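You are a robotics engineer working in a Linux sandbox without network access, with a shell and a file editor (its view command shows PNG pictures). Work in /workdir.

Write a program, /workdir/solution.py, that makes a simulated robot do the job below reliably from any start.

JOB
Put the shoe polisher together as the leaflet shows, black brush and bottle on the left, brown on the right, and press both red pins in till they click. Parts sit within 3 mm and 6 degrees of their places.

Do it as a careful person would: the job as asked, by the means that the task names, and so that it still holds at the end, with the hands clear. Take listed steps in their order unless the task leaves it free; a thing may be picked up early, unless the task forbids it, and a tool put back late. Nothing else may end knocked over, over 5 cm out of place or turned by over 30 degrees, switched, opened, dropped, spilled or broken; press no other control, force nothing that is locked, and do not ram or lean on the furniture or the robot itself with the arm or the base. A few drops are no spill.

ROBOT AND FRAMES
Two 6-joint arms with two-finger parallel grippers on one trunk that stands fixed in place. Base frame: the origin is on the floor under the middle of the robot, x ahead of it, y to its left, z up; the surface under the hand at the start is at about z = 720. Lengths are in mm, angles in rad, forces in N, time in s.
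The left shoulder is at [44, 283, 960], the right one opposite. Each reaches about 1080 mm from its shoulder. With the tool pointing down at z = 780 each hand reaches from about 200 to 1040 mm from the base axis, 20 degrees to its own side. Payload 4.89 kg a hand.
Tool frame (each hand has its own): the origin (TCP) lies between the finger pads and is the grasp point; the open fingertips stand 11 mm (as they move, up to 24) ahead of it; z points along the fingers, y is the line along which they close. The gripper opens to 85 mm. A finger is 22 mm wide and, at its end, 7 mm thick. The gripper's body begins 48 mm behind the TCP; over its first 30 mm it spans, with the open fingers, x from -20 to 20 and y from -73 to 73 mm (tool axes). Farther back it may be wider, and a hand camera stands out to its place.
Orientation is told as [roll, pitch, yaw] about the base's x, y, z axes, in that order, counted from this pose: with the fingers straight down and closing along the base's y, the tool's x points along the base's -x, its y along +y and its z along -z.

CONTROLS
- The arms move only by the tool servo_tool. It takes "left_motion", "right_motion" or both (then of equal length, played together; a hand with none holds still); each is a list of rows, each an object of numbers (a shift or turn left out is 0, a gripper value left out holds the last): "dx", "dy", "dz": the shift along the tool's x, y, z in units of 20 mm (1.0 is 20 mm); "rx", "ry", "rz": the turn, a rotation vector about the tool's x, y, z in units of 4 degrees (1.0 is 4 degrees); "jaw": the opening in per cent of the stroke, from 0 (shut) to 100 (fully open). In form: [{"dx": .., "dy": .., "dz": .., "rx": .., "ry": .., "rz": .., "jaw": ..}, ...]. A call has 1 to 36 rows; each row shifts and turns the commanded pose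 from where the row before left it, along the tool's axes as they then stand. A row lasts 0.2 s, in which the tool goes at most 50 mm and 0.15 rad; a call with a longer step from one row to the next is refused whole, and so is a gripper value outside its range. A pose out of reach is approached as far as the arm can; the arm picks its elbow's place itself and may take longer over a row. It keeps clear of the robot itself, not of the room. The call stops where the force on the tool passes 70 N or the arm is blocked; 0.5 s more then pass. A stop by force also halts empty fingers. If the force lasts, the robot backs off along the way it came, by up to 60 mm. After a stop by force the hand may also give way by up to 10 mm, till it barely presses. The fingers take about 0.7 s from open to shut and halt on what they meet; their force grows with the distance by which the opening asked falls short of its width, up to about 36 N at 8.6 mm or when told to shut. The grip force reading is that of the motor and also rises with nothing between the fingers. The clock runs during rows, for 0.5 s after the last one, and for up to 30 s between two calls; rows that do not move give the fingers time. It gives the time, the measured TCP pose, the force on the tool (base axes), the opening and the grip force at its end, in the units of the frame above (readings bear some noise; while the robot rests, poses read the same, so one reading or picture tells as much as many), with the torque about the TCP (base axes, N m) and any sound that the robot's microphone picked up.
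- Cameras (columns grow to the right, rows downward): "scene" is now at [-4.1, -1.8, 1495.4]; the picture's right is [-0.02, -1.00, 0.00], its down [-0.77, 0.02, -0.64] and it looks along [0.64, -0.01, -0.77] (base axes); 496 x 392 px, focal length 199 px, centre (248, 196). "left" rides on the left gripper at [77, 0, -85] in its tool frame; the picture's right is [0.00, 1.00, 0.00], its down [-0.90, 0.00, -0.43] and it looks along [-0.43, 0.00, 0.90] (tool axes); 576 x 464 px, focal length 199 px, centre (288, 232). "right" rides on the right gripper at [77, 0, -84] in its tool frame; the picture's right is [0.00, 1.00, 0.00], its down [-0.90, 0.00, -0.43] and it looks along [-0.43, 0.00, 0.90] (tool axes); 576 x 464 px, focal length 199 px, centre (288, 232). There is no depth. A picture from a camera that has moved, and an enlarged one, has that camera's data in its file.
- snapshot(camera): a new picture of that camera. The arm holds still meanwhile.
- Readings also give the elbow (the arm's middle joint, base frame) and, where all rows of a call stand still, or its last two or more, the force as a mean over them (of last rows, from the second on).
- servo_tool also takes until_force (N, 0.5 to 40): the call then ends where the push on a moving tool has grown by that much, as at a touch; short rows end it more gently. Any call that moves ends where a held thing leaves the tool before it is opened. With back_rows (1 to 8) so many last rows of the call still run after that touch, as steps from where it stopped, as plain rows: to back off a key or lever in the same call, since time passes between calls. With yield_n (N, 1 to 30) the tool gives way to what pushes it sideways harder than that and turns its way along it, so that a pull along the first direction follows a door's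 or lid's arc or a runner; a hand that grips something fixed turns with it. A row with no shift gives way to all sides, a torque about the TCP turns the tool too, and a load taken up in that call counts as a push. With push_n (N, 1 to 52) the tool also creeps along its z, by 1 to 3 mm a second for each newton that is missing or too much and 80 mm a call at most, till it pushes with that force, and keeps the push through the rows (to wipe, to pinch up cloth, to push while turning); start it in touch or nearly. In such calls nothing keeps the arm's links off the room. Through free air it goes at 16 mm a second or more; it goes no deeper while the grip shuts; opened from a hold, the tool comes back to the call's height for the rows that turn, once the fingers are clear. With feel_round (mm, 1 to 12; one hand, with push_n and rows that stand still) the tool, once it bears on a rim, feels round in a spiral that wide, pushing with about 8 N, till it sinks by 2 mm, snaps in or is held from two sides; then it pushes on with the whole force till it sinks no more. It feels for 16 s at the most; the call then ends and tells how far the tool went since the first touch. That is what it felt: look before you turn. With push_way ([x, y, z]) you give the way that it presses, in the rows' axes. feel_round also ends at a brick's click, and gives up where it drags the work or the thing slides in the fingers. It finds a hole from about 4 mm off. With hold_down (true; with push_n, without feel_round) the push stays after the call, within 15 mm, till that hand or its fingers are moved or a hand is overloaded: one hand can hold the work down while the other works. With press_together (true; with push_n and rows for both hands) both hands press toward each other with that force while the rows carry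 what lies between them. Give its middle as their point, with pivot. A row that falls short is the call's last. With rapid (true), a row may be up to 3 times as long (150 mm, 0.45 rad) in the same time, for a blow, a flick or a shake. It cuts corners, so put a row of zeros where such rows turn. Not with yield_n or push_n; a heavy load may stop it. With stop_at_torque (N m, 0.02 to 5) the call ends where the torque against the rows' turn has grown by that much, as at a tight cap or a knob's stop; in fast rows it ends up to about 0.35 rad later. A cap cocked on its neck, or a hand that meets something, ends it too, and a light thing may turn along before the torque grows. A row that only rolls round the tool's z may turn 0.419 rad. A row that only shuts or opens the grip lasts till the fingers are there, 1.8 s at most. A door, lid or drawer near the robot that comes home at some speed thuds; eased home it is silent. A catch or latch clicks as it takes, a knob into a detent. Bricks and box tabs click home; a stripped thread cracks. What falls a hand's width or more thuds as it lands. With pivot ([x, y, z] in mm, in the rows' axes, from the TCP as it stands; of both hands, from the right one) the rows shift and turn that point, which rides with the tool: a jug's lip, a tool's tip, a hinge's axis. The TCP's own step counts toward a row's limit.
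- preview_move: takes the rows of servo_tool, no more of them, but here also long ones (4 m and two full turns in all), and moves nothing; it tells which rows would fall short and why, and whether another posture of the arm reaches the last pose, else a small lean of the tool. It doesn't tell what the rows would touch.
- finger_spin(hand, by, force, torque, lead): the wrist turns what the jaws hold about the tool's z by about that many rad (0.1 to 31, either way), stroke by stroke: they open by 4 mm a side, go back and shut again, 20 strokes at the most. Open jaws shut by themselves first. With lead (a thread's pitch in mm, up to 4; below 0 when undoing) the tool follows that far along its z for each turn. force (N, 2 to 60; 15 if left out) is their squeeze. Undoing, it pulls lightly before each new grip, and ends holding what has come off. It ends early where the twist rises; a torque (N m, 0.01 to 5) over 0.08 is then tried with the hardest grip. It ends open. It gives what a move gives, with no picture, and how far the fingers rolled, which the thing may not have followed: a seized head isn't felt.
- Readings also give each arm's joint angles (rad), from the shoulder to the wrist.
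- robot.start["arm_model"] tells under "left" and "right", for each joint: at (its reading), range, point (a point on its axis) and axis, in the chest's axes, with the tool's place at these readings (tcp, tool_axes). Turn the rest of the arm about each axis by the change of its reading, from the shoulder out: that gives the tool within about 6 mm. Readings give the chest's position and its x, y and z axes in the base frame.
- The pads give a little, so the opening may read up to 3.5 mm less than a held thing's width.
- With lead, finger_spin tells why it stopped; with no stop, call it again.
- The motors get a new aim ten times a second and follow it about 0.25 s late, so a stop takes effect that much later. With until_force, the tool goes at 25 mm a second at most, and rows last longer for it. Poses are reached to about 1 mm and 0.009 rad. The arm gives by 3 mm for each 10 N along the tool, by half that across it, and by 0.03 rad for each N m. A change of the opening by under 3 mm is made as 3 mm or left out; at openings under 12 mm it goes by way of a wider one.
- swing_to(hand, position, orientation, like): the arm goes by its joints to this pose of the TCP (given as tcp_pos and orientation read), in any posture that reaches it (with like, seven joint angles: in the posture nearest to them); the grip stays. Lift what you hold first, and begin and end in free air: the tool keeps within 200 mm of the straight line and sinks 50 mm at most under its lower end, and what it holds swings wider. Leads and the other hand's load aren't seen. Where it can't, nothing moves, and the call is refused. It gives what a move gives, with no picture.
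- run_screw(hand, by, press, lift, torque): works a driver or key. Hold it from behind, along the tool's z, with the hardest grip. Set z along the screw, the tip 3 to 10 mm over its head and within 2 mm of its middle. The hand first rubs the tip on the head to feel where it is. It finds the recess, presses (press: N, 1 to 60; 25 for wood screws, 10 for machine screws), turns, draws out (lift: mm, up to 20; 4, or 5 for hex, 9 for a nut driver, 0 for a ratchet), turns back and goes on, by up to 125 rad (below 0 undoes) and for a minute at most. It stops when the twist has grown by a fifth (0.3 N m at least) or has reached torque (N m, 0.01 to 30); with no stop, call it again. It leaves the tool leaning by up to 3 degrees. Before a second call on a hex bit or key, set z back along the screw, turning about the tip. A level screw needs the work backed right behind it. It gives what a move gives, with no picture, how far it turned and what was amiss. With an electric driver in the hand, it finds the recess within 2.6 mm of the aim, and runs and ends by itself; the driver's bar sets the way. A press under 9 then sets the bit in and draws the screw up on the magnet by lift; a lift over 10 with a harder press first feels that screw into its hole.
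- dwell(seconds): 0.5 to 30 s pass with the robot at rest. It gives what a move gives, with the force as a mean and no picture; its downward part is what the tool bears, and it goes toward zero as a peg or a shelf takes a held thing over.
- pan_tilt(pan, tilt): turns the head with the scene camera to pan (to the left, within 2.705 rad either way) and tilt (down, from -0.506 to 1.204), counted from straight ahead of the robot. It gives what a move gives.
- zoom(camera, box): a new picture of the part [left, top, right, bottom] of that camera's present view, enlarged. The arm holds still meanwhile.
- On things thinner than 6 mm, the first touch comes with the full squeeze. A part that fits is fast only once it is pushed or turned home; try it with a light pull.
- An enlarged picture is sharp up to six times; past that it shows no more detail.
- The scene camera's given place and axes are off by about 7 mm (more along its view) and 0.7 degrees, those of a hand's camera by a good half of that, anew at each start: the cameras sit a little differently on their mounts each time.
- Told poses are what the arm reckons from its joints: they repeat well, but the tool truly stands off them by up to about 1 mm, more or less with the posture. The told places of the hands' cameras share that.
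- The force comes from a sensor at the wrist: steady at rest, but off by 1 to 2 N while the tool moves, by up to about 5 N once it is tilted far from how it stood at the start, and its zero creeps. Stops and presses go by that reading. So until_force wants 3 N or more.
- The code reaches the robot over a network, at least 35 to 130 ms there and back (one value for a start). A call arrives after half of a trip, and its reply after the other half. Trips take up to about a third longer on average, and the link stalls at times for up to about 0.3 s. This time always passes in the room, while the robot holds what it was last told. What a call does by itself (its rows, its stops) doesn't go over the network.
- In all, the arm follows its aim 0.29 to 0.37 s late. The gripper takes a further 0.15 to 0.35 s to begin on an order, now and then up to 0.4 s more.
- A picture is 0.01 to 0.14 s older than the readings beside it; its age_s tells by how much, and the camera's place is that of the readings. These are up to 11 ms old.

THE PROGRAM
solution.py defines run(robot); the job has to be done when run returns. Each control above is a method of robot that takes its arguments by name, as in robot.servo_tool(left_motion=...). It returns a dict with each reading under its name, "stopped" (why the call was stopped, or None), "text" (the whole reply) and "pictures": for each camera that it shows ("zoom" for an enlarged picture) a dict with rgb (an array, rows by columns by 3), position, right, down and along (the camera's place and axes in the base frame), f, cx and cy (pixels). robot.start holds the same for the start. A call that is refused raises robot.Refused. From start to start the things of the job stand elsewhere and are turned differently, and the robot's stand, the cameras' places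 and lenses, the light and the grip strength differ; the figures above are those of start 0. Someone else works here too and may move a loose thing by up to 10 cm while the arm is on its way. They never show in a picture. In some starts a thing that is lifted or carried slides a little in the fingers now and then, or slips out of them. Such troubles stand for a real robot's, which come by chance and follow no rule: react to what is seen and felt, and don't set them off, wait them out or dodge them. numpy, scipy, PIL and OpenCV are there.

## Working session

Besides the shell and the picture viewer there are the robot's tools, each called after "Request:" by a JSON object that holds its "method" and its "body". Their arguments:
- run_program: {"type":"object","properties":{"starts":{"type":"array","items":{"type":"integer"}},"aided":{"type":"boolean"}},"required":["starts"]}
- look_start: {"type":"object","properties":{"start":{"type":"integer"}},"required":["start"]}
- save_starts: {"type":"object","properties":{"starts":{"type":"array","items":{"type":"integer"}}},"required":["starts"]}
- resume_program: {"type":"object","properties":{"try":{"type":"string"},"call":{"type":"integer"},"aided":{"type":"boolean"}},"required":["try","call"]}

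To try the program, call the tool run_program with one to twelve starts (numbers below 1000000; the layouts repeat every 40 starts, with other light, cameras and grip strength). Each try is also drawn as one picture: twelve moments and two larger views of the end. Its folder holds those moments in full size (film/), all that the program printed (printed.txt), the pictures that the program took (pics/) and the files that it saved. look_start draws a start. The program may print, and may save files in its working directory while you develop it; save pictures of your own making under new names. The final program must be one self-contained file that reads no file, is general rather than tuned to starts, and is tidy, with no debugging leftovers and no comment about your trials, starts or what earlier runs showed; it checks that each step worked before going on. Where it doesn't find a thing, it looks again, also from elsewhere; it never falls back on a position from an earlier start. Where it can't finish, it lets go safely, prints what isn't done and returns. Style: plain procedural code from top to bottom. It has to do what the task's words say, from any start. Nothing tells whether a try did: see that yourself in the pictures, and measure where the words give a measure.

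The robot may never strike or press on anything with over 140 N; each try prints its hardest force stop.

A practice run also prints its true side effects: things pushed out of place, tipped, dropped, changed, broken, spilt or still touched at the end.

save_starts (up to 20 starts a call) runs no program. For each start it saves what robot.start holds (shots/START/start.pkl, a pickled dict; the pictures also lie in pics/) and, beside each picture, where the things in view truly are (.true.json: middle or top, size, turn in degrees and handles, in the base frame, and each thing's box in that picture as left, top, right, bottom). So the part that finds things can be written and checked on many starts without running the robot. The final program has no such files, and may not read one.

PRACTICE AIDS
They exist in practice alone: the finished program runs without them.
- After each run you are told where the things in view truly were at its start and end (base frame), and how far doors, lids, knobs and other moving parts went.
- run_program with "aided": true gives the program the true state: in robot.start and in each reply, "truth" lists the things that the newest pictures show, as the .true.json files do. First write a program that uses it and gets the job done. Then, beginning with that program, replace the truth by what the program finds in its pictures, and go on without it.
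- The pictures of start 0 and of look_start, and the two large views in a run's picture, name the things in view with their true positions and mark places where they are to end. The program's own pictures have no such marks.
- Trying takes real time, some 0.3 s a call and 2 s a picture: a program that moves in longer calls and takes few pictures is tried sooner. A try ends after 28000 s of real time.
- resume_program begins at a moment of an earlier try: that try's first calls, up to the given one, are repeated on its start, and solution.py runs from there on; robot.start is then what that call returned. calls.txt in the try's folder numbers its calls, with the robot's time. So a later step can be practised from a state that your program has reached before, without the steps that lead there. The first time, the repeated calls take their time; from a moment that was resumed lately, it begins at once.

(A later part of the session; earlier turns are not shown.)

```bash
cd /workdir; cat src/40_table.py
```

```text
# ---------------------------------------------------------------- what is on the table

# In the order of search: what is found is masked out of the pictures for the smaller things after it.
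KIT = {'leaflet': 2, 'guard': 2, 'buff': 2, 'black brush': 1, 'brown brush': 1, 'black bottle': 1,
       'brown bottle': 1, 'bowl': 1, 'nail brush': 1, 'spacer': 2, 'pin': 2, 'flange': 4, 'post': 2, 'stand': 2}
PARTS = [name for name in KIT if SHAPES[name]['kind'] != 'fixture']
WORK_AREA = vec(-225, -580), vec(260, 560)
MAT_AREA = vec(-180, -440), vec(165, 440)
SIDE_AREAS = [(vec(-225, -700), vec(260, -480)), (vec(-225, 480), vec(260, 700))]
BACK_AREA = vec(230, -560), vec(450, 400)
AREAS = {'leaflet': [BACK_AREA], 'guard': [WORK_AREA], 'pin': [WORK_AREA], 'bowl': SIDE_AREAS,
         'nail brush': SIDE_AREAS, 'post': [MAT_AREA], 'stand': [MAT_AREA]}

# Where a hand's camera looks from (for the left hand): its place, the tool's yaw, and its lean about x and y.
OUTLOOKS = (((0, 440, 330), -90, -15, 0), ((-30, 300, 350), 0, 0, 0), ((-240, 170, 270), 0, 0, -18),
            ((50, 110, 310), 0, 0, -20), ((-20, 70, 280), 90, 15, 0), ((20, 150, 260), -150, 0, 0))


def new_thing(name, pose):
    """Notes a thing. 'fitted' will be the number of its step, 'mark' how well the head's camera last saw it."""
    thing = {'name': name, 'form': SHAPES[name], 'pose': pose, 'fitted': 0, 'mark': 0.0, 'tried': []}
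    state['things'].append(thing)
    if not any(np.linalg.norm(group['centre'][0, :2] - pose[:2, 3]) < 15 for group in state['cradles']):
        state['cradles'] += cradle(thing['form'], pose)
    return thing


def forget(thing):
    state['things'] = without(state['things'], thing)
    state['lost at'] = thing['pose'][:3, 3] * (1, 1, 0)


def loose(*names):
    return [thing for thing in state['things'] if thing['name'] in names and not thing['fitted']]


def known(*left_out):
    """The solids of all things but those named."""
    return [solids(thing['form']['blocks'], thing['pose']) for thing in without(state['things'], *left_out)]


def obstacles(*left_out):
    return join(known(*left_out) + state['cradles'] + [solids([MAT, TABLE])])


def look(camera, point=None, radius=0.0, scale=1.0):
    """A picture enlarged round a point, or of all that lies ahead of the fingers."""
    lens = state['lens'][camera]
    size = lens['limit'] + 1
    middle, half = size * (0.5, 0.38), size * 0.38
    if point is not None:
        eye = viewpoint(lens) if camera == 'scene' else tool(camera) @ state['seat'][camera] @ state['mount'][camera]
        seen = apply(inv(eye), point)
        depth = max(seen[2], 30)
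        half = size * np.clip(radius * lens['f'] * np.linalg.norm(seen) / depth ** 2 / size[1], 1 / 12, 0.499)
        middle = project(lens, seen)
    middle = np.clip(middle, half, size - half)
    reply = state['robot'].zoom(camera=camera, box=[float(edge) for edge in (*(middle - half), *(middle + half))])
    view = develop(camera, next(iter(reply['pictures'].values())), scale)
    view['screens'] = [solids(gripper_shape(gap(hand)), tool(hand)) if hand == camera else arm_solids(hand) for hand in HANDS]
    return view


def rebase(camera, change):
    """Moves the job's frame as one camera's arm reckons it."""
    state['base'][camera] = state['base'][camera] @ change
    if camera in HANDS:
        state['aim'][camera] = inv(change) @ state['aim'][camera]


def park(hand):
    spot = inv(state['base'][hand]) @ frame((400, SIDE[hand] * 600, 1100), DOWN)
    if np.linalg.norm(state['aim'][hand] - spot) > 10:
        travel(hand, spot)


def use(hand):
    park(other_hand(hand))


def first_views():
    """One view after the other of the whole table: from the head, turned several ways, and then from high hands."""
    for pan, tilt in ((0.0, 0.85), (0.3, 0.8), (-0.3, 0.8), (0.0, 0.95)):
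        state['robot'].pan_tilt(pan=pan, tilt=tilt)
        state['lens']['scene'] = optics('scene', state['robot'].snapshot(camera='scene')['pictures']['scene'])
        yield look('scene', np.zeros(3), 480)
    for hand in HANDS:
        yield from tour(hand, [((-150, 80, 470), 0, 0, -10)])


def find_polisher():
    """Finds the polisher and makes its frame the frame of the job."""
    for hand in HANDS:
        park(hand)
    for view in first_views():
        for pose, _ in seek(SHAPES['polisher'], [view], [], (-330, -400), (330, 400)):
            level = frame((*pose[:2, 3], 0), swing(X, unit(pose[:3, 0] * (1, 1, 0))))
            for camera in state['base']:
                rebase(camera, level)
            new_thing('polisher', np.eye(4))
            return True
    return False


def mask_own_hand(hand, views):
    """Notes anew where the open hand is in its own views, once the job's frame has moved."""
    for view in views:
        pose = inv(state['base'][hand]) @ view['told'] @ inv(state['seat'][hand])
        view['screens'] = [solids(gripper_shape(85), pose)]


def calibrate(hand, views, height_doubt):
    """Fits the polisher's place and the seat of a hand's camera to views from several sides."""
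    for span, reaches in ((35, (3,)), (8, (2.5, 2)), (0, (1.5, 1, 0.7, 0.5))):
        pose, support, seat = fit(SHAPES['polisher'], np.eye(4), views, (20, 20, height_doubt, 0.3, 0.3, 3), span=span,
                                  reaches=reaches, mount_doubt=(4, 4, 4, 0.6, 0.6, 0.6))
        rebase(hand, pose)
        mask_own_hand(hand, views)
        state['mount'][hand] = state['mount'][hand] @ seat
    return support > 0.5


def feel_height(hand):
    """Corrects the polisher's height, which pictures tell least well, by a light touch on its top."""
    touch, error = frame((-36, 0, WELL[2] + fingertip(0) - PAD_GIVE), DOWN), np.inf
    if travel(hand, shifted(touch, 25 * Z), opening=0) and move(hand, shifted(touch, -14 * Z), step=2.5, until_force=5):
        play(hand, [state['aim'][hand]] * 4, push_n=4)
        error = tool(hand)[2, 3] - touch[2, 3]
    move(hand, shifted(state['aim'][hand], 70 * Z))
    if abs(error) < 10:
        rebase(hand, frame(error * Z))
    return abs(error) < 10


def head_views():
    """Enlarged views of the whole table from the head, with both arms out of the way."""
    for hand in HANDS:
        park(hand)
    return [look('scene', vec(0, across, 20), 200) for across in (0, 330, -350)]


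def calibrate_head(views):
    state['base']['scene'] = state['base']['left'].copy()
    landmarks = shape(SHAPES['polisher']['blocks'] + [block(MAT['pose'][:3, 3] * (1, 1, 0), MAT['half'] * (1, 1, 0))], 14)
    for span, reaches in ((35, (5,)), (0, (5, 3, 2, 1.5))):
        seat = fit(landmarks, np.eye(4), views, np.zeros(6), span=span, reaches=reaches,
                   mount_doubt=(7, 7, 10, 0.8, 0.8, 0.8))[2]
        state['mount']['scene'] = state['mount']['scene'] @ seat


def tour(hand, outlooks, close_ups=None):
    """Takes a wide view from each outlook, and close-ups of the polisher if a list for them is given."""
    use(hand)
    side, views = SIDE[hand], []
    for place, yaw, roll, pitch in outlooks:
        axes = turn(X, side * roll) @ turn(Y, pitch) @ turn(Z, side * yaw) @ DOWN
        pose = frame(vec(*place) * (1, side, 1) - axes @ state['seat'][hand][:3, 3], axes)
        if posture(hand, pose) and travel(hand, pose, opening=85):
            views.append(look(hand))
            if close_ups is not None:
                close_ups.append(look(hand, vec(0, side * 60, 70), 115))
    return views


def missing(name):
    return KIT[name] - sum(thing['name'] == name for thing in state['things'])


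def add_missing(names, views):
    """Searches the views for those of the named things that aren't all known."""
    behind_mat = [solids([block((270, 0, 8), (100, 600, 8))])]
    for name in names:
        for low, high in AREAS.get(name, [MAT_AREA, WORK_AREA]):
            others = known() + behind_mat * (name == 'stand')
            for pose, _ in seek(SHAPES[name], views, others, low, high, missing(name)) if missing(name) else ():
                in_cradle = state['cradles'] and distance(join(state['cradles']), pose[None, :3, 3])[0] < 15
                if name in PARTS or not in_cradle:
                    new_thing(name, pose)


def calibration_tour(hand):
    """Calibrates a hand's camera, if need be on a second round; returns the wide views, or none if it failed."""
    close_ups = []
    for outlooks in (OUTLOOKS, [(vec(*place) + (-40, -30, 30), *rest) for place, *rest in OUTLOOKS]):
        views = tour(hand, outlooks, close_ups)
        if calibrate(hand, close_ups, 8):
            if feel_height(hand):
                calibrate(hand, close_ups, 0.05)
            mask_own_hand(hand, views)
            return views
    return []


def survey():
    """Calibrates the cameras on the polisher and finds the kit."""
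    views = []
    for hand in HANDS:
        more = calibration_tour(hand)
        if not more:
            return False
        views += more
    from_head = head_views() + [look('scene', vec(250, -80, 60), 480)]
    calibrate_head(from_head)
    add_missing(KIT, views + from_head)
    for thing in list(state['things']):
        if thing['name'] in ('post', 'stand') and missing(thing['name']):
            new_thing(thing['name'], shifted(thing['pose'], -2 * thing['pose'][1, 3] * Y))
    return True


def close_look(hand, thing):
    """An enlarged view of a thing; a coarse one of a brush, in which the bristles merge into one outline."""
    return look(hand, thing['pose'][:3, 3], 1.25 * thing['form']['size'] + 18, 0.25 if 'brush' in thing['name'] else 1.0)


def eyes_of(views):
    return [viewpoint(view)[:3, 3] for view in views]


def go_to_see(hand, points, eyes, left_out=(), reach=250, face=0 * Z):
    """Takes a hand to where its camera sees most of the points, from another side than the given eyes.

    It would rather not look edge-on at a surface with the normal `face`.
    """
    spot, arm = points.mean(0), arm_solids(other_hand(hand))
    screens, around = join(known(*left_out) + [arm]), join([obstacles(), arm])
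    choices = []
    for farther, bearing, dip in product((0, 100), range(0, 360, 30), (12, 25, 42, 65)):
        sight, axes = turn(Z, bearing) @ turn(Y, dip) @ X, turn(Z, bearing) @ turn(Y, dip - 60) @ DOWN
        eye = spot - (reach + farther) * sight
        pose = frame(eye - axes @ state['seat'][hand][:3, 3], axes)
        if posture(hand, pose):
            angles = [degrees_between(sight, other - spot) for other in eyes]
            gain = min([60] + angles + [180 - angle for angle in angles]) / 100 + 0.6 * min(abs(face @ sight), 0.7)
            effort = np.linalg.norm(pose[:3, 3] - tool(hand)[:3, 3]) / 4000 + np.linalg.norm(axes - tool(hand)[:3, :3]) / 30
            choices.append((hidden(screens, points, eye).mean() - gain + effort + farther / 800 + 0.1 * (dip < 20), pose))
    for _, pose in sorted(choices, key=lambda choice: choice[0]):
        if room(hand, [pose], 85, around, 45) > 40 and route(hand, pose, 85)[0] > -3:
            return travel(hand, pose, opening=85)
    return False


def peek(hand, thing, eyes, face=0 * Z):
    """One more close view of a thing, as a list; a pin's thin shank counts as much as its head."""
    points = apply(thing['pose'], thing['form']['few edges'][:, 0])
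    if thing['name'] == 'pin':
        points = np.vstack([points, apply(thing['pose'], np.linspace(-12 * Z, -34 * Z, len(points)))])
    if thing['form']['kind'] == 'ring' and not thing['fitted']:
        face = thing['pose'][:3, 2]
    return [close_look(hand, thing)] if go_to_see(hand, points, eyes, [thing], face=face) else []


def nearer_hand(point):
    return 'left' if apply(state['base']['left'], point)[1] > 0 else 'right'


def look_round(spot):
    """Wide views of a spot on the table from three sides."""
    hand, views = nearer_hand(spot), []
    use(hand)
    points = np.array([spot + (x, y, 20) for x in range(-90, 91, 30) for y in range(-90, 91, 30)])
    for _ in range(3):
        if go_to_see(hand, points, eyes_of(views), reach=300):
            views.append(look(hand, spot, 190))
    return views


def search(level):
    """Looks for the missing parts: round the place where one was lost, or else all over the table."""
    if level == 0 and 'lost at' in state:
        views = look_round(state['lost at'])
    else:
        offset = np.random.default_rng(int(state['reply']['time_s'])).uniform(-45, 45, 3) * (1, 1, 0)
        views = [view for hand in HANDS
                 for view in tour(hand, [(offset + place, *rest) for place, *rest in OUTLOOKS[:5]])]
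    add_missing(PARTS, views + head_views())


def confirm(thing, views, least=FAIR):
    """Updates a thing's pose from close views; tells whether it is there."""
    if not views:
        return False
    form, others = thing['form'], known(thing)
    pose, mark = settle(form, thing['pose'], views, others, (3, 3, 3, 5, 5, 5))
    if mark < SURE + 0.1 * (form['kind'] == 'guard'):
        spot = thing['pose'][:2, 3]
        rivals = [settle(form, thing['pose'], views, others, (5, 5, 4, 6, 6, 6), span, wide=wide)
                  for span, wide in ((10, False), (0, True))]
        rivals += seek(form, views, others, spot - 0.6 * form['size'], spot + 0.6 * form['size']) if not thing['fitted'] else []
        pose, mark = best_fit([(pose, mark)] + rivals, form['lead'] * (mark > least))
    if mark > least and cradle(form, pose) and degrees_between(pose[:3, 2], pose[:3, 2] * (1, 1, 0)) < 7:
        level = swing(pose[:3, 2], unit(pose[:3, 2] * (1, 1, 0))) @ pose[:3, :3]
        pose = frame((*pose[:2, 3], ground(pose[:3, 3]) + 0.97 * form['radius']), level)
        pose = settle(form, pose, views, others, (3, 3, 0.15, 1, 1, 4), basis=frame(axes=level.T))[0]
    if mark > least:
        thing.update(pose=pose, mark=0.0)
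        doubles = [other for other in loose(thing['name']) if close(other['pose'], pose, 6, np.inf)]
        state['things'] = without(state['things'], *without(doubles, thing))
    return mark > least


def look_again(thing):
    """Measures a thing anew from two sides; forgets it if it isn't there."""
    hand = nearer_hand(thing['pose'][:3, 3])
    use(hand)
    views = peek(hand, thing, [])
    views += peek(hand, thing, eyes_of(views))
    if not confirm(thing, views) and not confirm(thing, views + peek(hand, thing, eyes_of(views))):
        forget(thing)


def keep_watch():
    """Checks from the head that all that can move is where it was, and looks again at what is not."""
    views, changed = head_views(), []
    for thing in state['things']:
        if thing['name'] in PARTS and (not thing['fitted'] or thing['form']['kind'] in ('bottle', 'guard')):
            view = min(views, key=lambda view: np.linalg.norm(
                project(view, apply(inv(viewpoint(view)), thing['pose'][:3, 3])) - view['limit'] / 2))
            mark = settle(thing['form'], thing['pose'], [view], known(thing), np.ones(6))[1]
            changed += [thing] * (mark < 0.75 * thing['mark'] - 0.05)
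            thing['mark'] = mark
    for thing in changed:
        look_again(thing)
```

```bash
cd /workdir; cat src/50_plan.py
```

```text
# ---------------------------------------------------------------- planning

MOST_LEAN = 62
STAND_OFF = 55.0
CRUISE = 100.0
TABLE_FRONT = -225.0


def pinch(point, closing, pointing, width, across, deep, cost):
    """A grip whose point of contact lies `across` from the pads' middle and `deep` behind the fingertips."""
    axes = np.c_[np.cross(closing, pointing), closing, pointing]
    pose = frame(point - axes @ vec(across, 0, fingertip(width) - deep), axes)
    return {'pose': pose, 'entry': pose, 'point': point, 'width': width, 'cost': cost}


def askew(grip, axis, degrees):
    """A grip that is entered a little aslant; the part squares itself as the fingers shut."""
    about = frame(grip['point'], grip['pose'][:3, :3])
    return dict(grip, entry=about @ frame(axes=turn(axis, degrees)) @ inv(about) @ grip['pose'],
                cost=grip['cost'] + 1 + 0.1 * abs(degrees))


def pinches(point, closing, pointing, width, leans, offsets, depths, cost=0.0):
    """Grips that lean about the closing direction; central and deep ones cost least."""
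    return [pinch(point, sign * closing, turn(closing, lean) @ pointing, width, across, deep,
                  cost + 0.04 * abs(across) + 0.08 * (max(depths) - deep))
            for sign in (1, -1) for lean in leans for across in offsets for deep in depths]


@lru_cache(maxsize=None)
def grips(name):
    form, centre = SHAPES[name], np.zeros(3)
    if form['kind'] == 'ring' and form['radius'] > 30:
        found = pinches(centre, Z, X, form['thickness'], (0,), (0,), (-16, -21, -26))
        chord = vec(np.sqrt(form['radius'] ** 2 - 40.3 ** 2), 0, 18.5 - form['thickness'] / 2)
        found += [pinch(chord, Y, turn(Y, lean) @ -Z, 80, 11, 0, 3.0) for lean in (35, 45)]
    elif form['kind'] == 'ring':
        width = 1.94 * form['radius']
        found = pinches(centre, Y, X, width, (0, 7, -7, 14, -14, 25, -25), (0, 5, -5, 8, -8, 9.5, -9.5, 11, -11), (3, 5, 8))
        found += pinches(centre, Y, X, width, (45, -45), (0, 7, -7, 9, -9), (2, 4, 6), 0.5)
        found += pinches(centre, Y, X, width, (90, -90), (0,), (2.5, 6), 0.5)
    elif form['kind'] == 'pin':
        found = pinches(centre, Y, -Z, 14, (35, 45, 55), (5, -5, 7, -7, 8.5, -8.5), (2.5, 3.3, 4, 5))
        found += pinches(centre, Y, -Z, 14, (0, 90), (0, 7, -7), (3, 5), 0.3)
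        found += pinches(-4 * Z, Y, -Z, 14, (125, 135), (0, 3, -3), (2, 3), 0.3)
        found += pinches(-10 * Z, Z, X, 36, (0,), (0, 4, -4, 7, -7), (3, 4.5), 1.0)
    elif form['kind'] == 'bottle':
        found = pinches(6 * Z, Y, -Z, 33.5, (0, 20, 35, 50), (0,), (3, 10))
        found += pinches(29 * Z, Y, -Z, 20, (0, 25, 45), (0,), (6,), 1.0)
    else:
        handle, tongue = form['blocks'][-1]['pose'][:3, 3], form['blocks'][-2]['pose'][:3, 3]
        found = pinches(handle, Y, -Z, 36, range(-30, 91, 10), (0, 4, -4, 7, -7, 9, -9), (2, 3.5, 5.5))
        found += pinches(handle, X, -Z, 14, (0, 45, -45), (0,), (-2, 5.5), 0.6)
        found += pinches(tongue, Y, -X, 60, range(-20, 71, 10), (0, 4, -4, 8, -8), (0, 2, 4), 1.0)
        coarse = pinches(handle, Y, -Z, 36, range(-30, 91, 15), (0, 6, -6), (4,))
        coarse += pinches(tongue, Y, -X, 60, range(-20, 71, 15), (0, 6, -6), (3,), 1.0)
        found += [askew(grip, axis, sign * degrees) for grip in coarse for sign in (1, -1)
                  for axis, degrees in ((X, 8), (X, 16), (Z, 14))]
    body = solids(form['blocks'])
    return [grip for grip in found if clearance(body, hand_cloud(wider(grip, 6)), grip['pose'], 2) > 0.8]


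def wider(grip, extra):
    return min(grip['width'] + extra, 85)


@lru_cache(maxsize=None)
def hand_cloud(opening):
    """Points on the hand's surface in the tool frame, closer together on the fingers."""
    points = []
    for piece in gripper_shape(opening):
        spacing = 4 if piece['half'][1] < 4 else 9 if piece['pose'][2, 3] > -70 else 16
        points += [solids([piece])['corners'][0], apply(piece['pose'], block_skin(piece, spacing)[:, :3]),
                   apply(piece['pose'], block_edges(piece, spacing)[:, 0])]
    return cloud(np.unique(np.vstack(points).round(2), axis=0))


def room(hand, poses, opening, group, within=8.0):
    """The least distance of hand and arm from a group of solids; -99 where a pose is out of reach."""
    least = within
    for pose in poses:
        arm = posture(hand, pose)
        if not arm:
            return -99.0
        least = min(clearance(group, hand_cloud(opening), pose, least), distance(group, arm['joints']).min() - 58)
        if least < -1:
            break
    return least


def load_room(form, poses, group, within=8.0):
    return min(clearance(group, form['cloud'], pose, within) for pose in poses)


def backed(pose, length):
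    return shifted(pose, -length * pose[:3, 2])


def lean_of(pose):
    return degrees_between(pose[:3, 2], -Z)


def twins(form, pose):
    """The poses in which a shape looks the same."""
    if form['kind'] == 'guard':
        return [pose]
    flips = (0, 180) if form['kind'] == 'ring' else (0,)
    level = pose[:3, :3] @ turn(Z, np.degrees(np.arctan2(-pose[2, 1], -pose[2, 0]))) if abs(pose[2, 2]) < 0.9 else pose[:3, :3]
    return np.array([frame(pose[:3, 3], level @ turn(X, flip) @ turn(Z, spin)) for flip in flips for spin in range(0, 360, 15)])


def stances(places, hold, like=None):
    """(cost, the part's pose, the tool's pose) for each way to hold a part so, the most upright first."""
    tools = np.asarray(places) @ hold
    leans = np.degrees(np.arccos(np.clip(-tools[:, 2, 2], -1, 1)))
    costs = (leans / 50) ** 2 + 2 * tools[:, 2, 1] ** 2 + 0.05 * (tools[:, 0, 0] - tools[:, 1, 0] * np.sign(tools[:, 1, 3]))
    if like is not None:
        costs += 0.5 * np.linalg.norm(tools[:, :3, :3] - like[:3, :3], axis=(1, 2))
    return [(costs[k], places[k], tools[k]) for k in np.argsort(costs) if leans[k] < MOST_LEAN]


def tightness(space):
    return np.inf if space < -1 else 4 * max(0.7 - space, 0) + 0.3 * max(2.5 - space, 0) + 0.04 * (8 - space)


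def cheapest(options, judge):
    """The best of options that come sorted by a lower bound of their cost."""
    best = {'cost': np.inf}
    for bound, *option in options:
        if bound + 0.25 >= best['cost']:
            break
        result = judge(*option)
        if result and bound + result['cost'] < best['cost']:
            best = dict(result, cost=bound + result['cost'])
    return best if best['cost'] < np.inf else None


def plan_pick(hand, thing, grip, options, around):
    """Where to take a thing with this grip, and how wide to open for it."""
    everything = join([around, solids(thing['form']['blocks'], thing['pose'])])

    def judge(place, pose):
        closed = room(hand, [pose], grip['width'], around)
        if closed < -1 or not posture(hand, shifted(pose, 30 * Z)):
            return None
        way_in = [backed(pose, length) for length in (0, 7, 16, 30, STAND_OFF)]
        space, opening = max((room(hand, way_in, wider(grip, extra), everything) + 0.02 * extra, wider(grip, extra))
                             for extra in ((16, 8) if grip['entry'] is grip['pose'] else (24, 16)))
        failures = sum(was == hand and np.linalg.norm(tried[:3, 3] - pose[:3, 3]) < 12 and
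                       np.linalg.norm(tried[:3, :3] - pose[:3, :3]) < 0.4 for was, tried in thing['tried'])
        return {'cost': tightness(min(closed, space - 0.3)) + 2.5 * failures, 'from': place, 'pick': pose, 'opening': opening}

    return cheapest(options, judge)


def plan_put(hand, form, goal, grip, options, around):
    """How to bring a part home with this grip and get the fingers away again."""
    everything = join([around, solids(form['blocks'], goal['pose'])])

    def judge(place, pose):
        way_in = [shifted(pose, -goal['way'] * length) for length in np.linspace(0, goal['travel'], 5)]
        closed = room(hand, way_in, grip['width'], around)
        if closed < -1 or not posture(hand, shifted(way_in[-1], 25 * Z)):
            return None
        way_out = [backed(pose, length) for length in (0, 7, 16, 30, STAND_OFF)]
        space, opening = max((room(hand, way_out, wider(grip, extra), everything) + 0.02 * extra, wider(grip, extra))
                             for extra in (12, 7, 4.5))
        return {'cost': tightness(min(closed, space + 1)), 'to': place, 'put': pose, 'release': opening}

    return cheapest(options, judge)


def lift_way(thing, *left_out):
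    """A direction in which a thing comes free of the others, or None."""
    group = join(known(thing, *left_out))
    upright = thing['form']['kind'] != 'ring' and thing['pose'][2, 2] > 0.97
    if upright and load_room(thing['form'], [thing['pose']], group) < -2:
        return Z
    for way in [Z] + [unit(Z + slant * turn(Z, angle) @ X) for slant in (0.6, 2) for angle in range(0, 360, 45)]:
        if load_room(thing['form'], [shifted(thing['pose'], way * length) for length in (8, 16, 30, 45)], group) > 0.5:
            return way
        if thing['form']['kind'] == 'ring' and cradle(thing['form'], thing['pose']):
            return None
    return None


def blocked(thing, goal, left_out=()):
    """The loose things that lie in the way of a part as it goes home."""
    way_in = [shifted(goal['pose'], -goal['way'] * length) for length in np.linspace(0, goal['travel'], 5)]
    return [other for other in without(loose(*PARTS), thing, *left_out)
            if load_room(thing['form'], way_in, solids(other['form']['blocks'], other['pose'])) < 3]


def plan(thing, goal, left_out=(), hands=HANDS, like=None):
    """The best hand and grip for taking a thing to its goal, or None.

    Without a goal only the pick is planned. A pick near the pose `like` is preferred.
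    """
    form, lift = thing['form'], lift_way(thing, *left_out)
    if lift is None or goal and blocked(thing, goal, left_out):
        return None
    around, sources = obstacles(thing, *left_out), twins(form, thing['pose'])
    end = goal['pose'] if goal else thing['pose']
    targets, options = twins(form, end), []
    for grip in grips(thing['name']):
        picks = stances(sources, grip['entry'], like)
        puts = picks and (stances(targets, grip['pose']) if goal else [(0.0,)])
        for hand in hands if puts else ():
            across = max(-SIDE[hand] * (thing['pose'][1, 3] + end[1, 3]), 0) / 300
            options.append((grip['cost'] + across + picks[0][0] + puts[0][0], hand, grip, picks, puts))

    def judge(hand, grip, picks, puts):
        pick = plan_pick(hand, thing, grip, picks, around)
        put = pick and (plan_put(hand, form, goal, grip, puts, around) if goal else {'cost': 0.0})
        return put and {**pick, **put, 'hand': hand, 'grip': grip, 'lift': lift, 'goal': goal,
                        'cost': pick['cost'] - picks[0][0] + put['cost'] - puts[0][0]}

    return cheapest(sorted(options, key=lambda option: option[0]), judge)


def route(hand, end, opening, load=None):
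    """Way points to a pose that keep the hand and its load off everything, after how much room they lack.

    A load also keeps away from the table's front edge, and is carried lower than an empty hand.
    """
    start, group = state['aim'][hand], join([obstacles(*[load[0]] if load else []), arm_solids(other_hand(hand))])
    home = apply(inv(state['base'][hand]), SHOULDER * (1, SIDE[hand], 1))

    def space(pose):
        least = room(hand, [pose], opening, group, 22)
        if not load:
            return least
        inland = (pose @ load[1])[0, 3] - TABLE_FRONT
        return min(least, load_room(load[0]['form'], [pose @ load[1]], group, 22), max(inland / 5, 10))

    def lowest(pose):
        points = hand_cloud(opening)['bunches'].reshape(-1, 3)
        return apply(pose, np.vstack([points, apply(load[1], load[0]['form']['hull'])]) if load else points)[:, 2].min()

    ends = [(pose[:3, 3], max(space(pose), 0)) for pose in (start, end)]
    far = apart(start, end) > 130
    rises = [max(CRUISE * (0.6 if load else 1) - lowest(pose), 0) * far for pose in (start, end)]
    ways = [(height, pull) for pull in (0, 70, 140) for height in (0, 40, 80, 130, 190)]
    best = (-np.inf, [end])
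    for height, pull in ways if max(rises) else [(None, 0)] + ways:
        points = [end]
        if height is not None:
            level = min(start[2, 3] + rises[0], end[2, 3] + rises[1]) + height
            points = [shifted(pose, max(level - pose[2, 3], rise) * Z + pull * unit((home - pose[:3, 3]) * (1, 1, 0)))
                      for pose, rise in zip((start, end), rises)] + points
        worst = 0.0
        for first, second in zip([start] + points, points):
            for pose in between(hand, first, second, 16):
                wanted = min([20.0] + [near - 1 + 0.1 * max(np.linalg.norm(pose[:3, 3] - spot) - 40, 0) +
                                       0.4 * np.linalg.norm(pose[:2, 3] - spot[:2]) for spot, near in ends])
                worst = min(worst, space(pose) - wanted)
                if worst <= best[0]:
                    break
        if worst > best[0]:
            best = (worst, points)
        if worst > -0.5:
            break
    return best


def travel(hand, end, opening=None, load=None):
    """Goes to a pose by a free way; tells whether it got there."""
    widest = round(max(gap(hand), opening or 0))
    stopped = move(hand, *route(hand, end, widest, load)[1], opening=opening, rest=2)
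    if not stopped and close(end, tool(hand), 15, 0.1) and not close(end, tool(hand), 2.5, 0.02):
        stopped = move(hand, end, rest=1)
    return not stopped and close(end, tool(hand), 4, 0.04)
```

```bash
cd /workdir; sed -n 1,330p src/60_job.py
```

```text
# ---------------------------------------------------------------- handling one part

def goal_at(pose, way, depth, push=10.0, **facts):
    """A place for a part: it goes there along `way`, the last `depth` mm of it inside or onto its seat."""
    return {'pose': pose, 'way': way, 'depth': depth, 'travel': depth + 16, 'push': push, 'final': pose, **facts}


def misplacement(thing, goal, pose):
    """How far a part falls short of a pose and how far aside it is, at its foot unless it is a ring, and its turn."""
    hull = thing['form']['hull']
    foot = hull[hull[:, 2] < hull[:, 2].min() + 0.5].mean(0) * (thing['form']['kind'] != 'ring')
    miss = apply(pose, foot) - apply(thing['pose'], foot)
    short = miss @ goal['way']
    angle = degrees_between(thing['pose'][:3, 2], pose[:3, 2])
    if thing['name'] == 'guard':
        angle = np.degrees(np.linalg.norm(log(thing['pose'][:3, :3].T @ pose[:3, :3])))
    return short, np.linalg.norm(miss - short * goal['way']), angle


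def stands_home(thing, goal):
    """Whether a pin, a bottle or a guard is seen upright and all the way down in its hole."""
    short, aside, angle = misplacement(thing, goal, goal['final'])
    return short < 3.2 and aside < 4.5 and angle < 8


def side_view(hand, thing, pose, opening):
    """Goes to a place beside and behind a tool pose and looks at a thing from there."""
    around = obstacles()
    places = [shifted(backed(pose, back), pose[:3, 1] * aside + Z * rise)
              for back, rise in ((45, 0), (25, 45), (70, -15)) for aside in (65, -65, 40, -40)]
    for place in sorted(places, key=lambda place: -room(hand, [place], round(gap(hand)), around, 20))[:2]:
        if posture(hand, place) and travel(hand, place, opening):
            return [close_look(hand, thing)]
    return peek(hand, thing, [])


def approach(thing, job):
    """Goes over a thing and measures it from close by. Returns the plan as it then is, or None."""
    hand = job['hand']
    use(hand)
    views = side_view(hand, thing, backed(job['pick'], STAND_OFF), job['opening'])
    for _ in range(3):
        above = backed(job['pick'], STAND_OFF)
        if not travel(hand, above, job['opening']):
            thing['tried'].append((hand, job['pick']))
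            return None
        views = views[-1:] + [close_look(hand, thing)]
        if not confirm(thing, views, max(FAIR - 0.08 * state['misses'], 0.3)):
            state['misses'] += 1
            forget(thing)
            return None
        job = plan(thing, job['goal'], hands=[hand], like=above)
        if not job:
            return None
        if close(above, backed(job['pick'], STAND_OFF), 25, 0.3):
            return job
    return None


def take(thing, job):
    """Grips a thing and lifts it; notes in the plan how it sits in the hand, and tells whether it does."""
    hand, pick, grip = job['hand'], job['pick'], job['grip']
    thing['tried'].append((hand, pick))
    move(hand, backed(pick, 35), opening=job['opening'], rest=3 * (abs(gap(hand) - job['opening']) > 3))
    stopped = move(hand, backed(pick, 8), step=6, until_force=6) or move(hand, pick, step=2.5, until_force=6)
    if np.linalg.norm(tool(hand)[:3, 3] - pick[:3, 3]) < 3 or not stopped:
        set_jaw(hand, 0)
        if abs(gap(hand) - grip['width'] + 0.5) < 3.2 + 2 * (grip['entry'] is not grip['pose']):
            shift = (inv(tool(hand)) @ job['from'] - inv(grip['entry']))[:3, 3]
            job['held'] = shifted(inv(grip['pose']), shift * (1, 0, 1))
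            snagged = move(hand, shifted(state['aim'][hand], 30 * job['lift']), step=5, until_force=20)
            if not snagged and holding(job):
                thing['tried'].pop()
                state['misses'] = 0
                return True
            if gap(hand) > 2:
                move(hand, pick, step=4, until_force=6)
        if gap(hand) > 2:
            set_jaw(hand, max(job['opening'], round(gap(hand)) + 6))
    move(hand, backed(state['aim'][hand], STAND_OFF))
    return False


def holding(job):
    return abs(gap(job['hand']) - job['grip']['width'] + 0.5) < 3.2


def anchor(view):
    """Takes out of a view the little by which the polisher in it stands off its place."""
    offset = fit(SHAPES['polisher'], np.eye(4), [view], (1, 1, 0.7, 0, 0, 0), known()[1:], reaches=(2.5, 1.5, 1, 0.7))[0]
    base = state['base'][view['camera']]
    view['told'] = base @ inv(offset) @ inv(base) @ view['told']


def measure_held(thing, job):
    """Finds, with the cameras of both hands, how the part now sits in the fingers, in which it may have slid."""
    hand, form = job['hand'], thing['form']
    now = tool(hand)
    start = thing['pose'] = now @ job['held']
    views = peek(other_hand(hand), thing, [apply(now, state['seat'][hand][:3, 3])], now[:3, 1])
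    views.append(close_look(hand, thing))
    for view in views:
        anchor(view)
    others, pads = known(thing), inv(job['held']) @ frame(Z * (fingertip(job['grip']['width']) - 6))
    firm, slack = (0.7, 1.2, 0.7, 2, 3, 2), (2.5, 1.2, 2.5, 2.5, 6, 2.5)
    pose, mark = settle(form, start, views, others, slack if len(views) > 1 else firm, 0, pads)
    if len(views) > 1:
        sag = now[:3, 1] * now[2, 1] - Z
        starts = [(shifted(start, length * sag), 0) for length in (4, 8)] + [(start, 9)]
        starts += [(start @ pads @ frame(axes=turn(Y, angle)) @ inv(pads), 5) for angle in (-36, -24, -12, 12, 24, 36)]
        rivals = [settle(form, slid, views, others, slack, span, pads) for slid, span in starts]
        rivals.append(settle(form, start, views, others, slack, 0, pads, wide=True))
        pose, mark = best_fit([(pose, mark)] + rivals, min(form['lead'], 0.1))
    if mark > 0.4:
        thing['pose'], job['held'] = pose, inv(now) @ pose


def tool_for(thing, job):
    """The tool pose that sets the held part at its goal."""
    place = job['to']
    if thing['name'] != 'guard':
        rest = place[:3, :3].T @ job['put'][:3, :3] @ job['held'][:3, :3]
        place = place @ frame(axes=exp(Z * np.arctan2(rest[1, 0] - rest[0, 1], rest[0, 0] + rest[1, 1])))
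    return place @ inv(job['held'])


def can_put(thing, job):
    """Plans the put anew if the part has slid in the fingers; tells whether it can still go home."""
    hand, goal, form = job['hand'], job['goal'], thing['form']
    if close(job['put'], tool_for(thing, job), 4, 0.1):
        return True
    options = stances(twins(form, goal['pose']), inv(job['held']), job['put'])
    put = plan_put(hand, form, goal, job['grip'], options, obstacles(thing))
    job.update(put or {})
    ready = shifted(tool_for(thing, job), -goal['way'] * goal['travel'])
    return bool(put) or room(hand, [ready], job['grip']['width'], obstacles(thing)) > 0


def push_home(hand, home, goal):
    """Pushes along the goal's way, easing any side load; returns how far short of home the tool stopped."""
    way = goal['way']
    for firmness in (1, 1, 1.5, 2):
        start = state['aim'][hand]
        lengths = [(home[:3, 3] - start[:3, 3]) @ way]
        while lengths[-1] > -3:
            lengths.append(lengths[-1] - (2 if abs(lengths[-1] - goal['depth']) < 7 or lengths[-1] < 7 else 5))
        play(hand, [shifted(start, way * (lengths[0] - length)) for length in lengths[1:]],
             until_force=firmness * goal['push'])
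        short = (home[:3, 3] - tool(hand)[:3, 3]) @ way
        if not 1.5 < short < goal['depth'] - 6 or gap(hand) < 2:
            break
        force = vec(*state['reply'][hand + '_contact_force'])
        move(hand, shifted(state['aim'][hand], 0.25 * (force - way * (way @ force))))
    return short


def line_up(thing, job):
    """Carries the held part to just before its goal, till it is seen to be in line; tells whether it still can go in."""
    hand, goal = job['hand'], job['goal']
    for again in range(5):
        if not holding(job) or not can_put(thing, job):
            return False
        home = tool_for(thing, job)
        ready = shifted(home, -goal['way'] * goal['travel'])
        use(hand)
        if again and close(ready, tool(hand), 4, 0.08):
            return not move(hand, ready, shifted(home, -goal['way'] * (goal['depth'] + 8)), rest=2) and holding(job)
        travel(hand, ready, load=(thing, job['held']))
        if holding(job) and goal['depth']:
            measure_held(thing, job)
    return False


def bring_home(thing, job):
    """Carries the held part to its goal and pushes it in; tells whether it went in."""
    hand, goal, form = job['hand'], job['goal'], thing['form']
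    way, rim = goal['way'], goal['depth'] - 6
    state['heard'] = ''
    for attempt in range(4):
        if not line_up(thing, job):
            return False
        home = tool_for(thing, job)
        job['short'] = push_home(hand, home, goal)
        if goal['depth'] and job['short'] > rim and holding(job):
            here = state['aim'][hand]
            play(hand, [here] * 2, push_n=goal['push'], feel_round=2.5 if form['kind'] == 'pin' else 4 + attempt,
                 push_way=[float(v) for v in way @ here[:3, :3]])
            job['short'] = push_home(hand, home, goal)
        if form['kind'] == 'pin' and goal['depth'] and job['short'] < rim:
            move(hand, shifted(state['aim'][hand], way * (job['short'] + 2)), step=2)
        thing['pose'] = tool(hand) @ job['held']
        if not holding(job):
            return False
        if not goal['depth'] or form['kind'] == 'ring' and job['short'] < rim - 4:
            return True
        if form['kind'] != 'ring' and job['short'] < rim:
            measure_held(thing, job)
            use(hand)
            short, aside, angle = misplacement(thing, goal, goal['pose'])
            if short < rim + 1 and aside < 4 and angle < 15:
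                return True
        move(hand, shifted(state['aim'][hand], -way * (goal['travel'] - job['short'])), step=8)
    return False


def let_go(hand, opening):
    if gap(hand) > 2:
        set_jaw(hand, max(opening, round(gap(hand)) + 4))
    move(hand, backed(state['aim'][hand], 20), step=7)
    move(hand, backed(state['aim'][hand], STAND_OFF - 20), rest=2)


def lay_down(thing, job):
    """Puts a part that won't go in back where it was taken."""
    hand = job['hand']
    use(hand)
    back = tool_for(thing, dict(job, to=job['from'], put=job['pick']))
    if room(hand, [shifted(back, 40 * job['lift']), back], job['grip']['width'], obstacles(thing)) < -1:
        back = job['pick']
    travel(hand, shifted(back, 40 * job['lift']), load=(thing, job['held']))
    if gap(hand) > 2:
        move(hand, back, step=3, until_force=5)
    thing['pose'] = tool(hand) @ job['held']
    thing['tried'].append((hand, job['pick']))
    let_go(hand, job['opening'])


def transfer(thing, job):
    """Takes a thing to the goal of a plan. Returns the plan if it was left there, or else None."""
    job = approach(thing, job)
    if not job:
        return None
    if take(thing, job):
        hand = job['hand']
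        state['carried'] = thing, job
        job['kept'] = bring_home(thing, job)
        state['carried'] = None
        if job['kept'] or gap(hand) < 2:
            thing['pose'] = tool(hand) @ job['held']
            let_go(hand, job['release'])
            use(hand)
            short, aside, _ = misplacement(thing, job['goal'], job['goal']['pose'])
            if job['kept'] or aside < 10 and short < job['goal']['travel']:
                return job
            print(f"The {thing['name']} slipped out of the fingers.")
            forget(thing)
            return None
        lay_down(thing, job)
    look_again(thing)
    return None


def seen_at_rest(hand, thing):
    """Measures a part that a hand has just left; tells whether it is there."""
    views = [close_look(hand, thing)]
    views += peek(hand, thing, eyes_of(views))
    return confirm(thing, views, 0.35) or confirm(thing, views + peek(hand, thing, eyes_of(views)), 0.35)


def fingertips_at(hand, thing, point, contact, choices, opening):
    """Of the given tool axes the pose with the most room that has a spot of the fingertips on a point."""
    around = obstacles(thing)
    poses = [frame(point - axes @ (contact(axes) + Z * fingertip(opening)), axes) for axes in choices]
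    return max(poses, key=lambda pose: room(hand, [pose, backed(pose, 45)], opening, around, 3))


def push_ring(hand, thing, goal, force):
    """Pushes a ring along the shaft with the fingers astride it; tells whether it then is home."""
    way = goal['way']
    face = goal['pose'][:3, 3] - way * thing['form']['thickness'] / 2 - 3 * Z
    choices = [turn(X, 12 * way[1]) @ turn(Z, yaw * way[1]) @ DOWN for yaw in (90, -90)]
    opening = min(thing['form']['radius'] + 3, 22)
    home = fingertips_at(hand, thing, face, lambda axes: 11 * X * np.sign(way @ axes[:, 0]), choices, opening)
    start = shifted(home, -way * (max(misplacement(thing, goal, goal['pose'])[0], 0) + 10))
    if not travel(hand, shifted(start, 55 * Z), opening=opening) or move(hand, start, step=5, until_force=6):
        move(hand, shifted(start, 55 * Z))
        return False
    move(hand, shifted(home, 4 * way), step=2.5, until_force=force)
    short = (home[:3, 3] - tool(hand)[:3, 3]) @ way
    thing['pose'] = shifted(goal['pose'], -way * short)
    move(hand, shifted(state['aim'][hand], -6 * way), shifted(state['aim'][hand], 55 * Z - 6 * way), step=15)
    return abs(short) < 2.5


def press_pin(hand, thing, goal, force):
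    """Presses a pin that stands in its hole down with the shut fingers; tells whether it has clicked."""
    choices = [turn(Z, goal['side'] * yaw) @ DOWN for yaw in (-90, 90, 0, -45, 45)]
    pose = fingertips_at(hand, thing, apply(goal['final'], 8 * Z), lambda axes: -4 * goal['side'] * axes[1, 0] * X, choices, 0)
    if travel(hand, backed(pose, 45), opening=0):
        move(hand, backed(pose, 18))
        move(hand, backed(pose, -14), step=1.5, until_force=force)
        thing['pose'] = shifted(goal['final'], Z * max(tool(hand)[2, 3] - pose[2, 3], 0))
        move(hand, backed(pose, 45), opening=40, rest=2)
    return 'snap' in state['heard'] or 'click' in state['heard']


def secure(thing, job):
    """Checks a part that was left at its goal, helps a ring or a pin home, and tells whether it is home.

    A pin that stands high rests on the flange's rim: the flange is pushed back, and the pin has to be set anew.
    """
    hand, goal, kind = job['hand'], job['goal'], thing['form']['kind']
    felt = job['kept'] and (press_pin(hand, thing, goal, 35) if kind == 'pin' else kind == 'ring' and job['short'] < 1.5)
    for force in (10, 20, 30):
        left_at = thing['pose']
        seen = seen_at_rest(hand, thing)
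        short, aside, _ = misplacement(thing, goal, goal['final'])
        if kind == 'ring' and (job['kept'] or seen and aside < 4):
            if not seen or aside > 4:
                thing['pose'], short = left_at, 0.0
            if felt and short < 2.2 or push_ring(hand, thing, goal, force):
                return True
        elif not seen:
            if not felt:
                forget(thing)
            return felt
        elif kind == 'pin' and aside < 4 and short > 9.5:
            flange = next(other for other in state['things'] if other['fitted'] == goal['number'] - 2)
            push_ring(hand, flange, goal['flange'], force)
            return False
        elif kind == 'pin' and aside < 4 and short > 3:
            felt = press_pin(hand, thing, goal, 32 + force / 4)
        else:
            return stands_home(thing, goal) or felt and aside < 4
    return False


# ---------------------------------------------------------------- making room

# The space in which parts are brought to the polisher.
```

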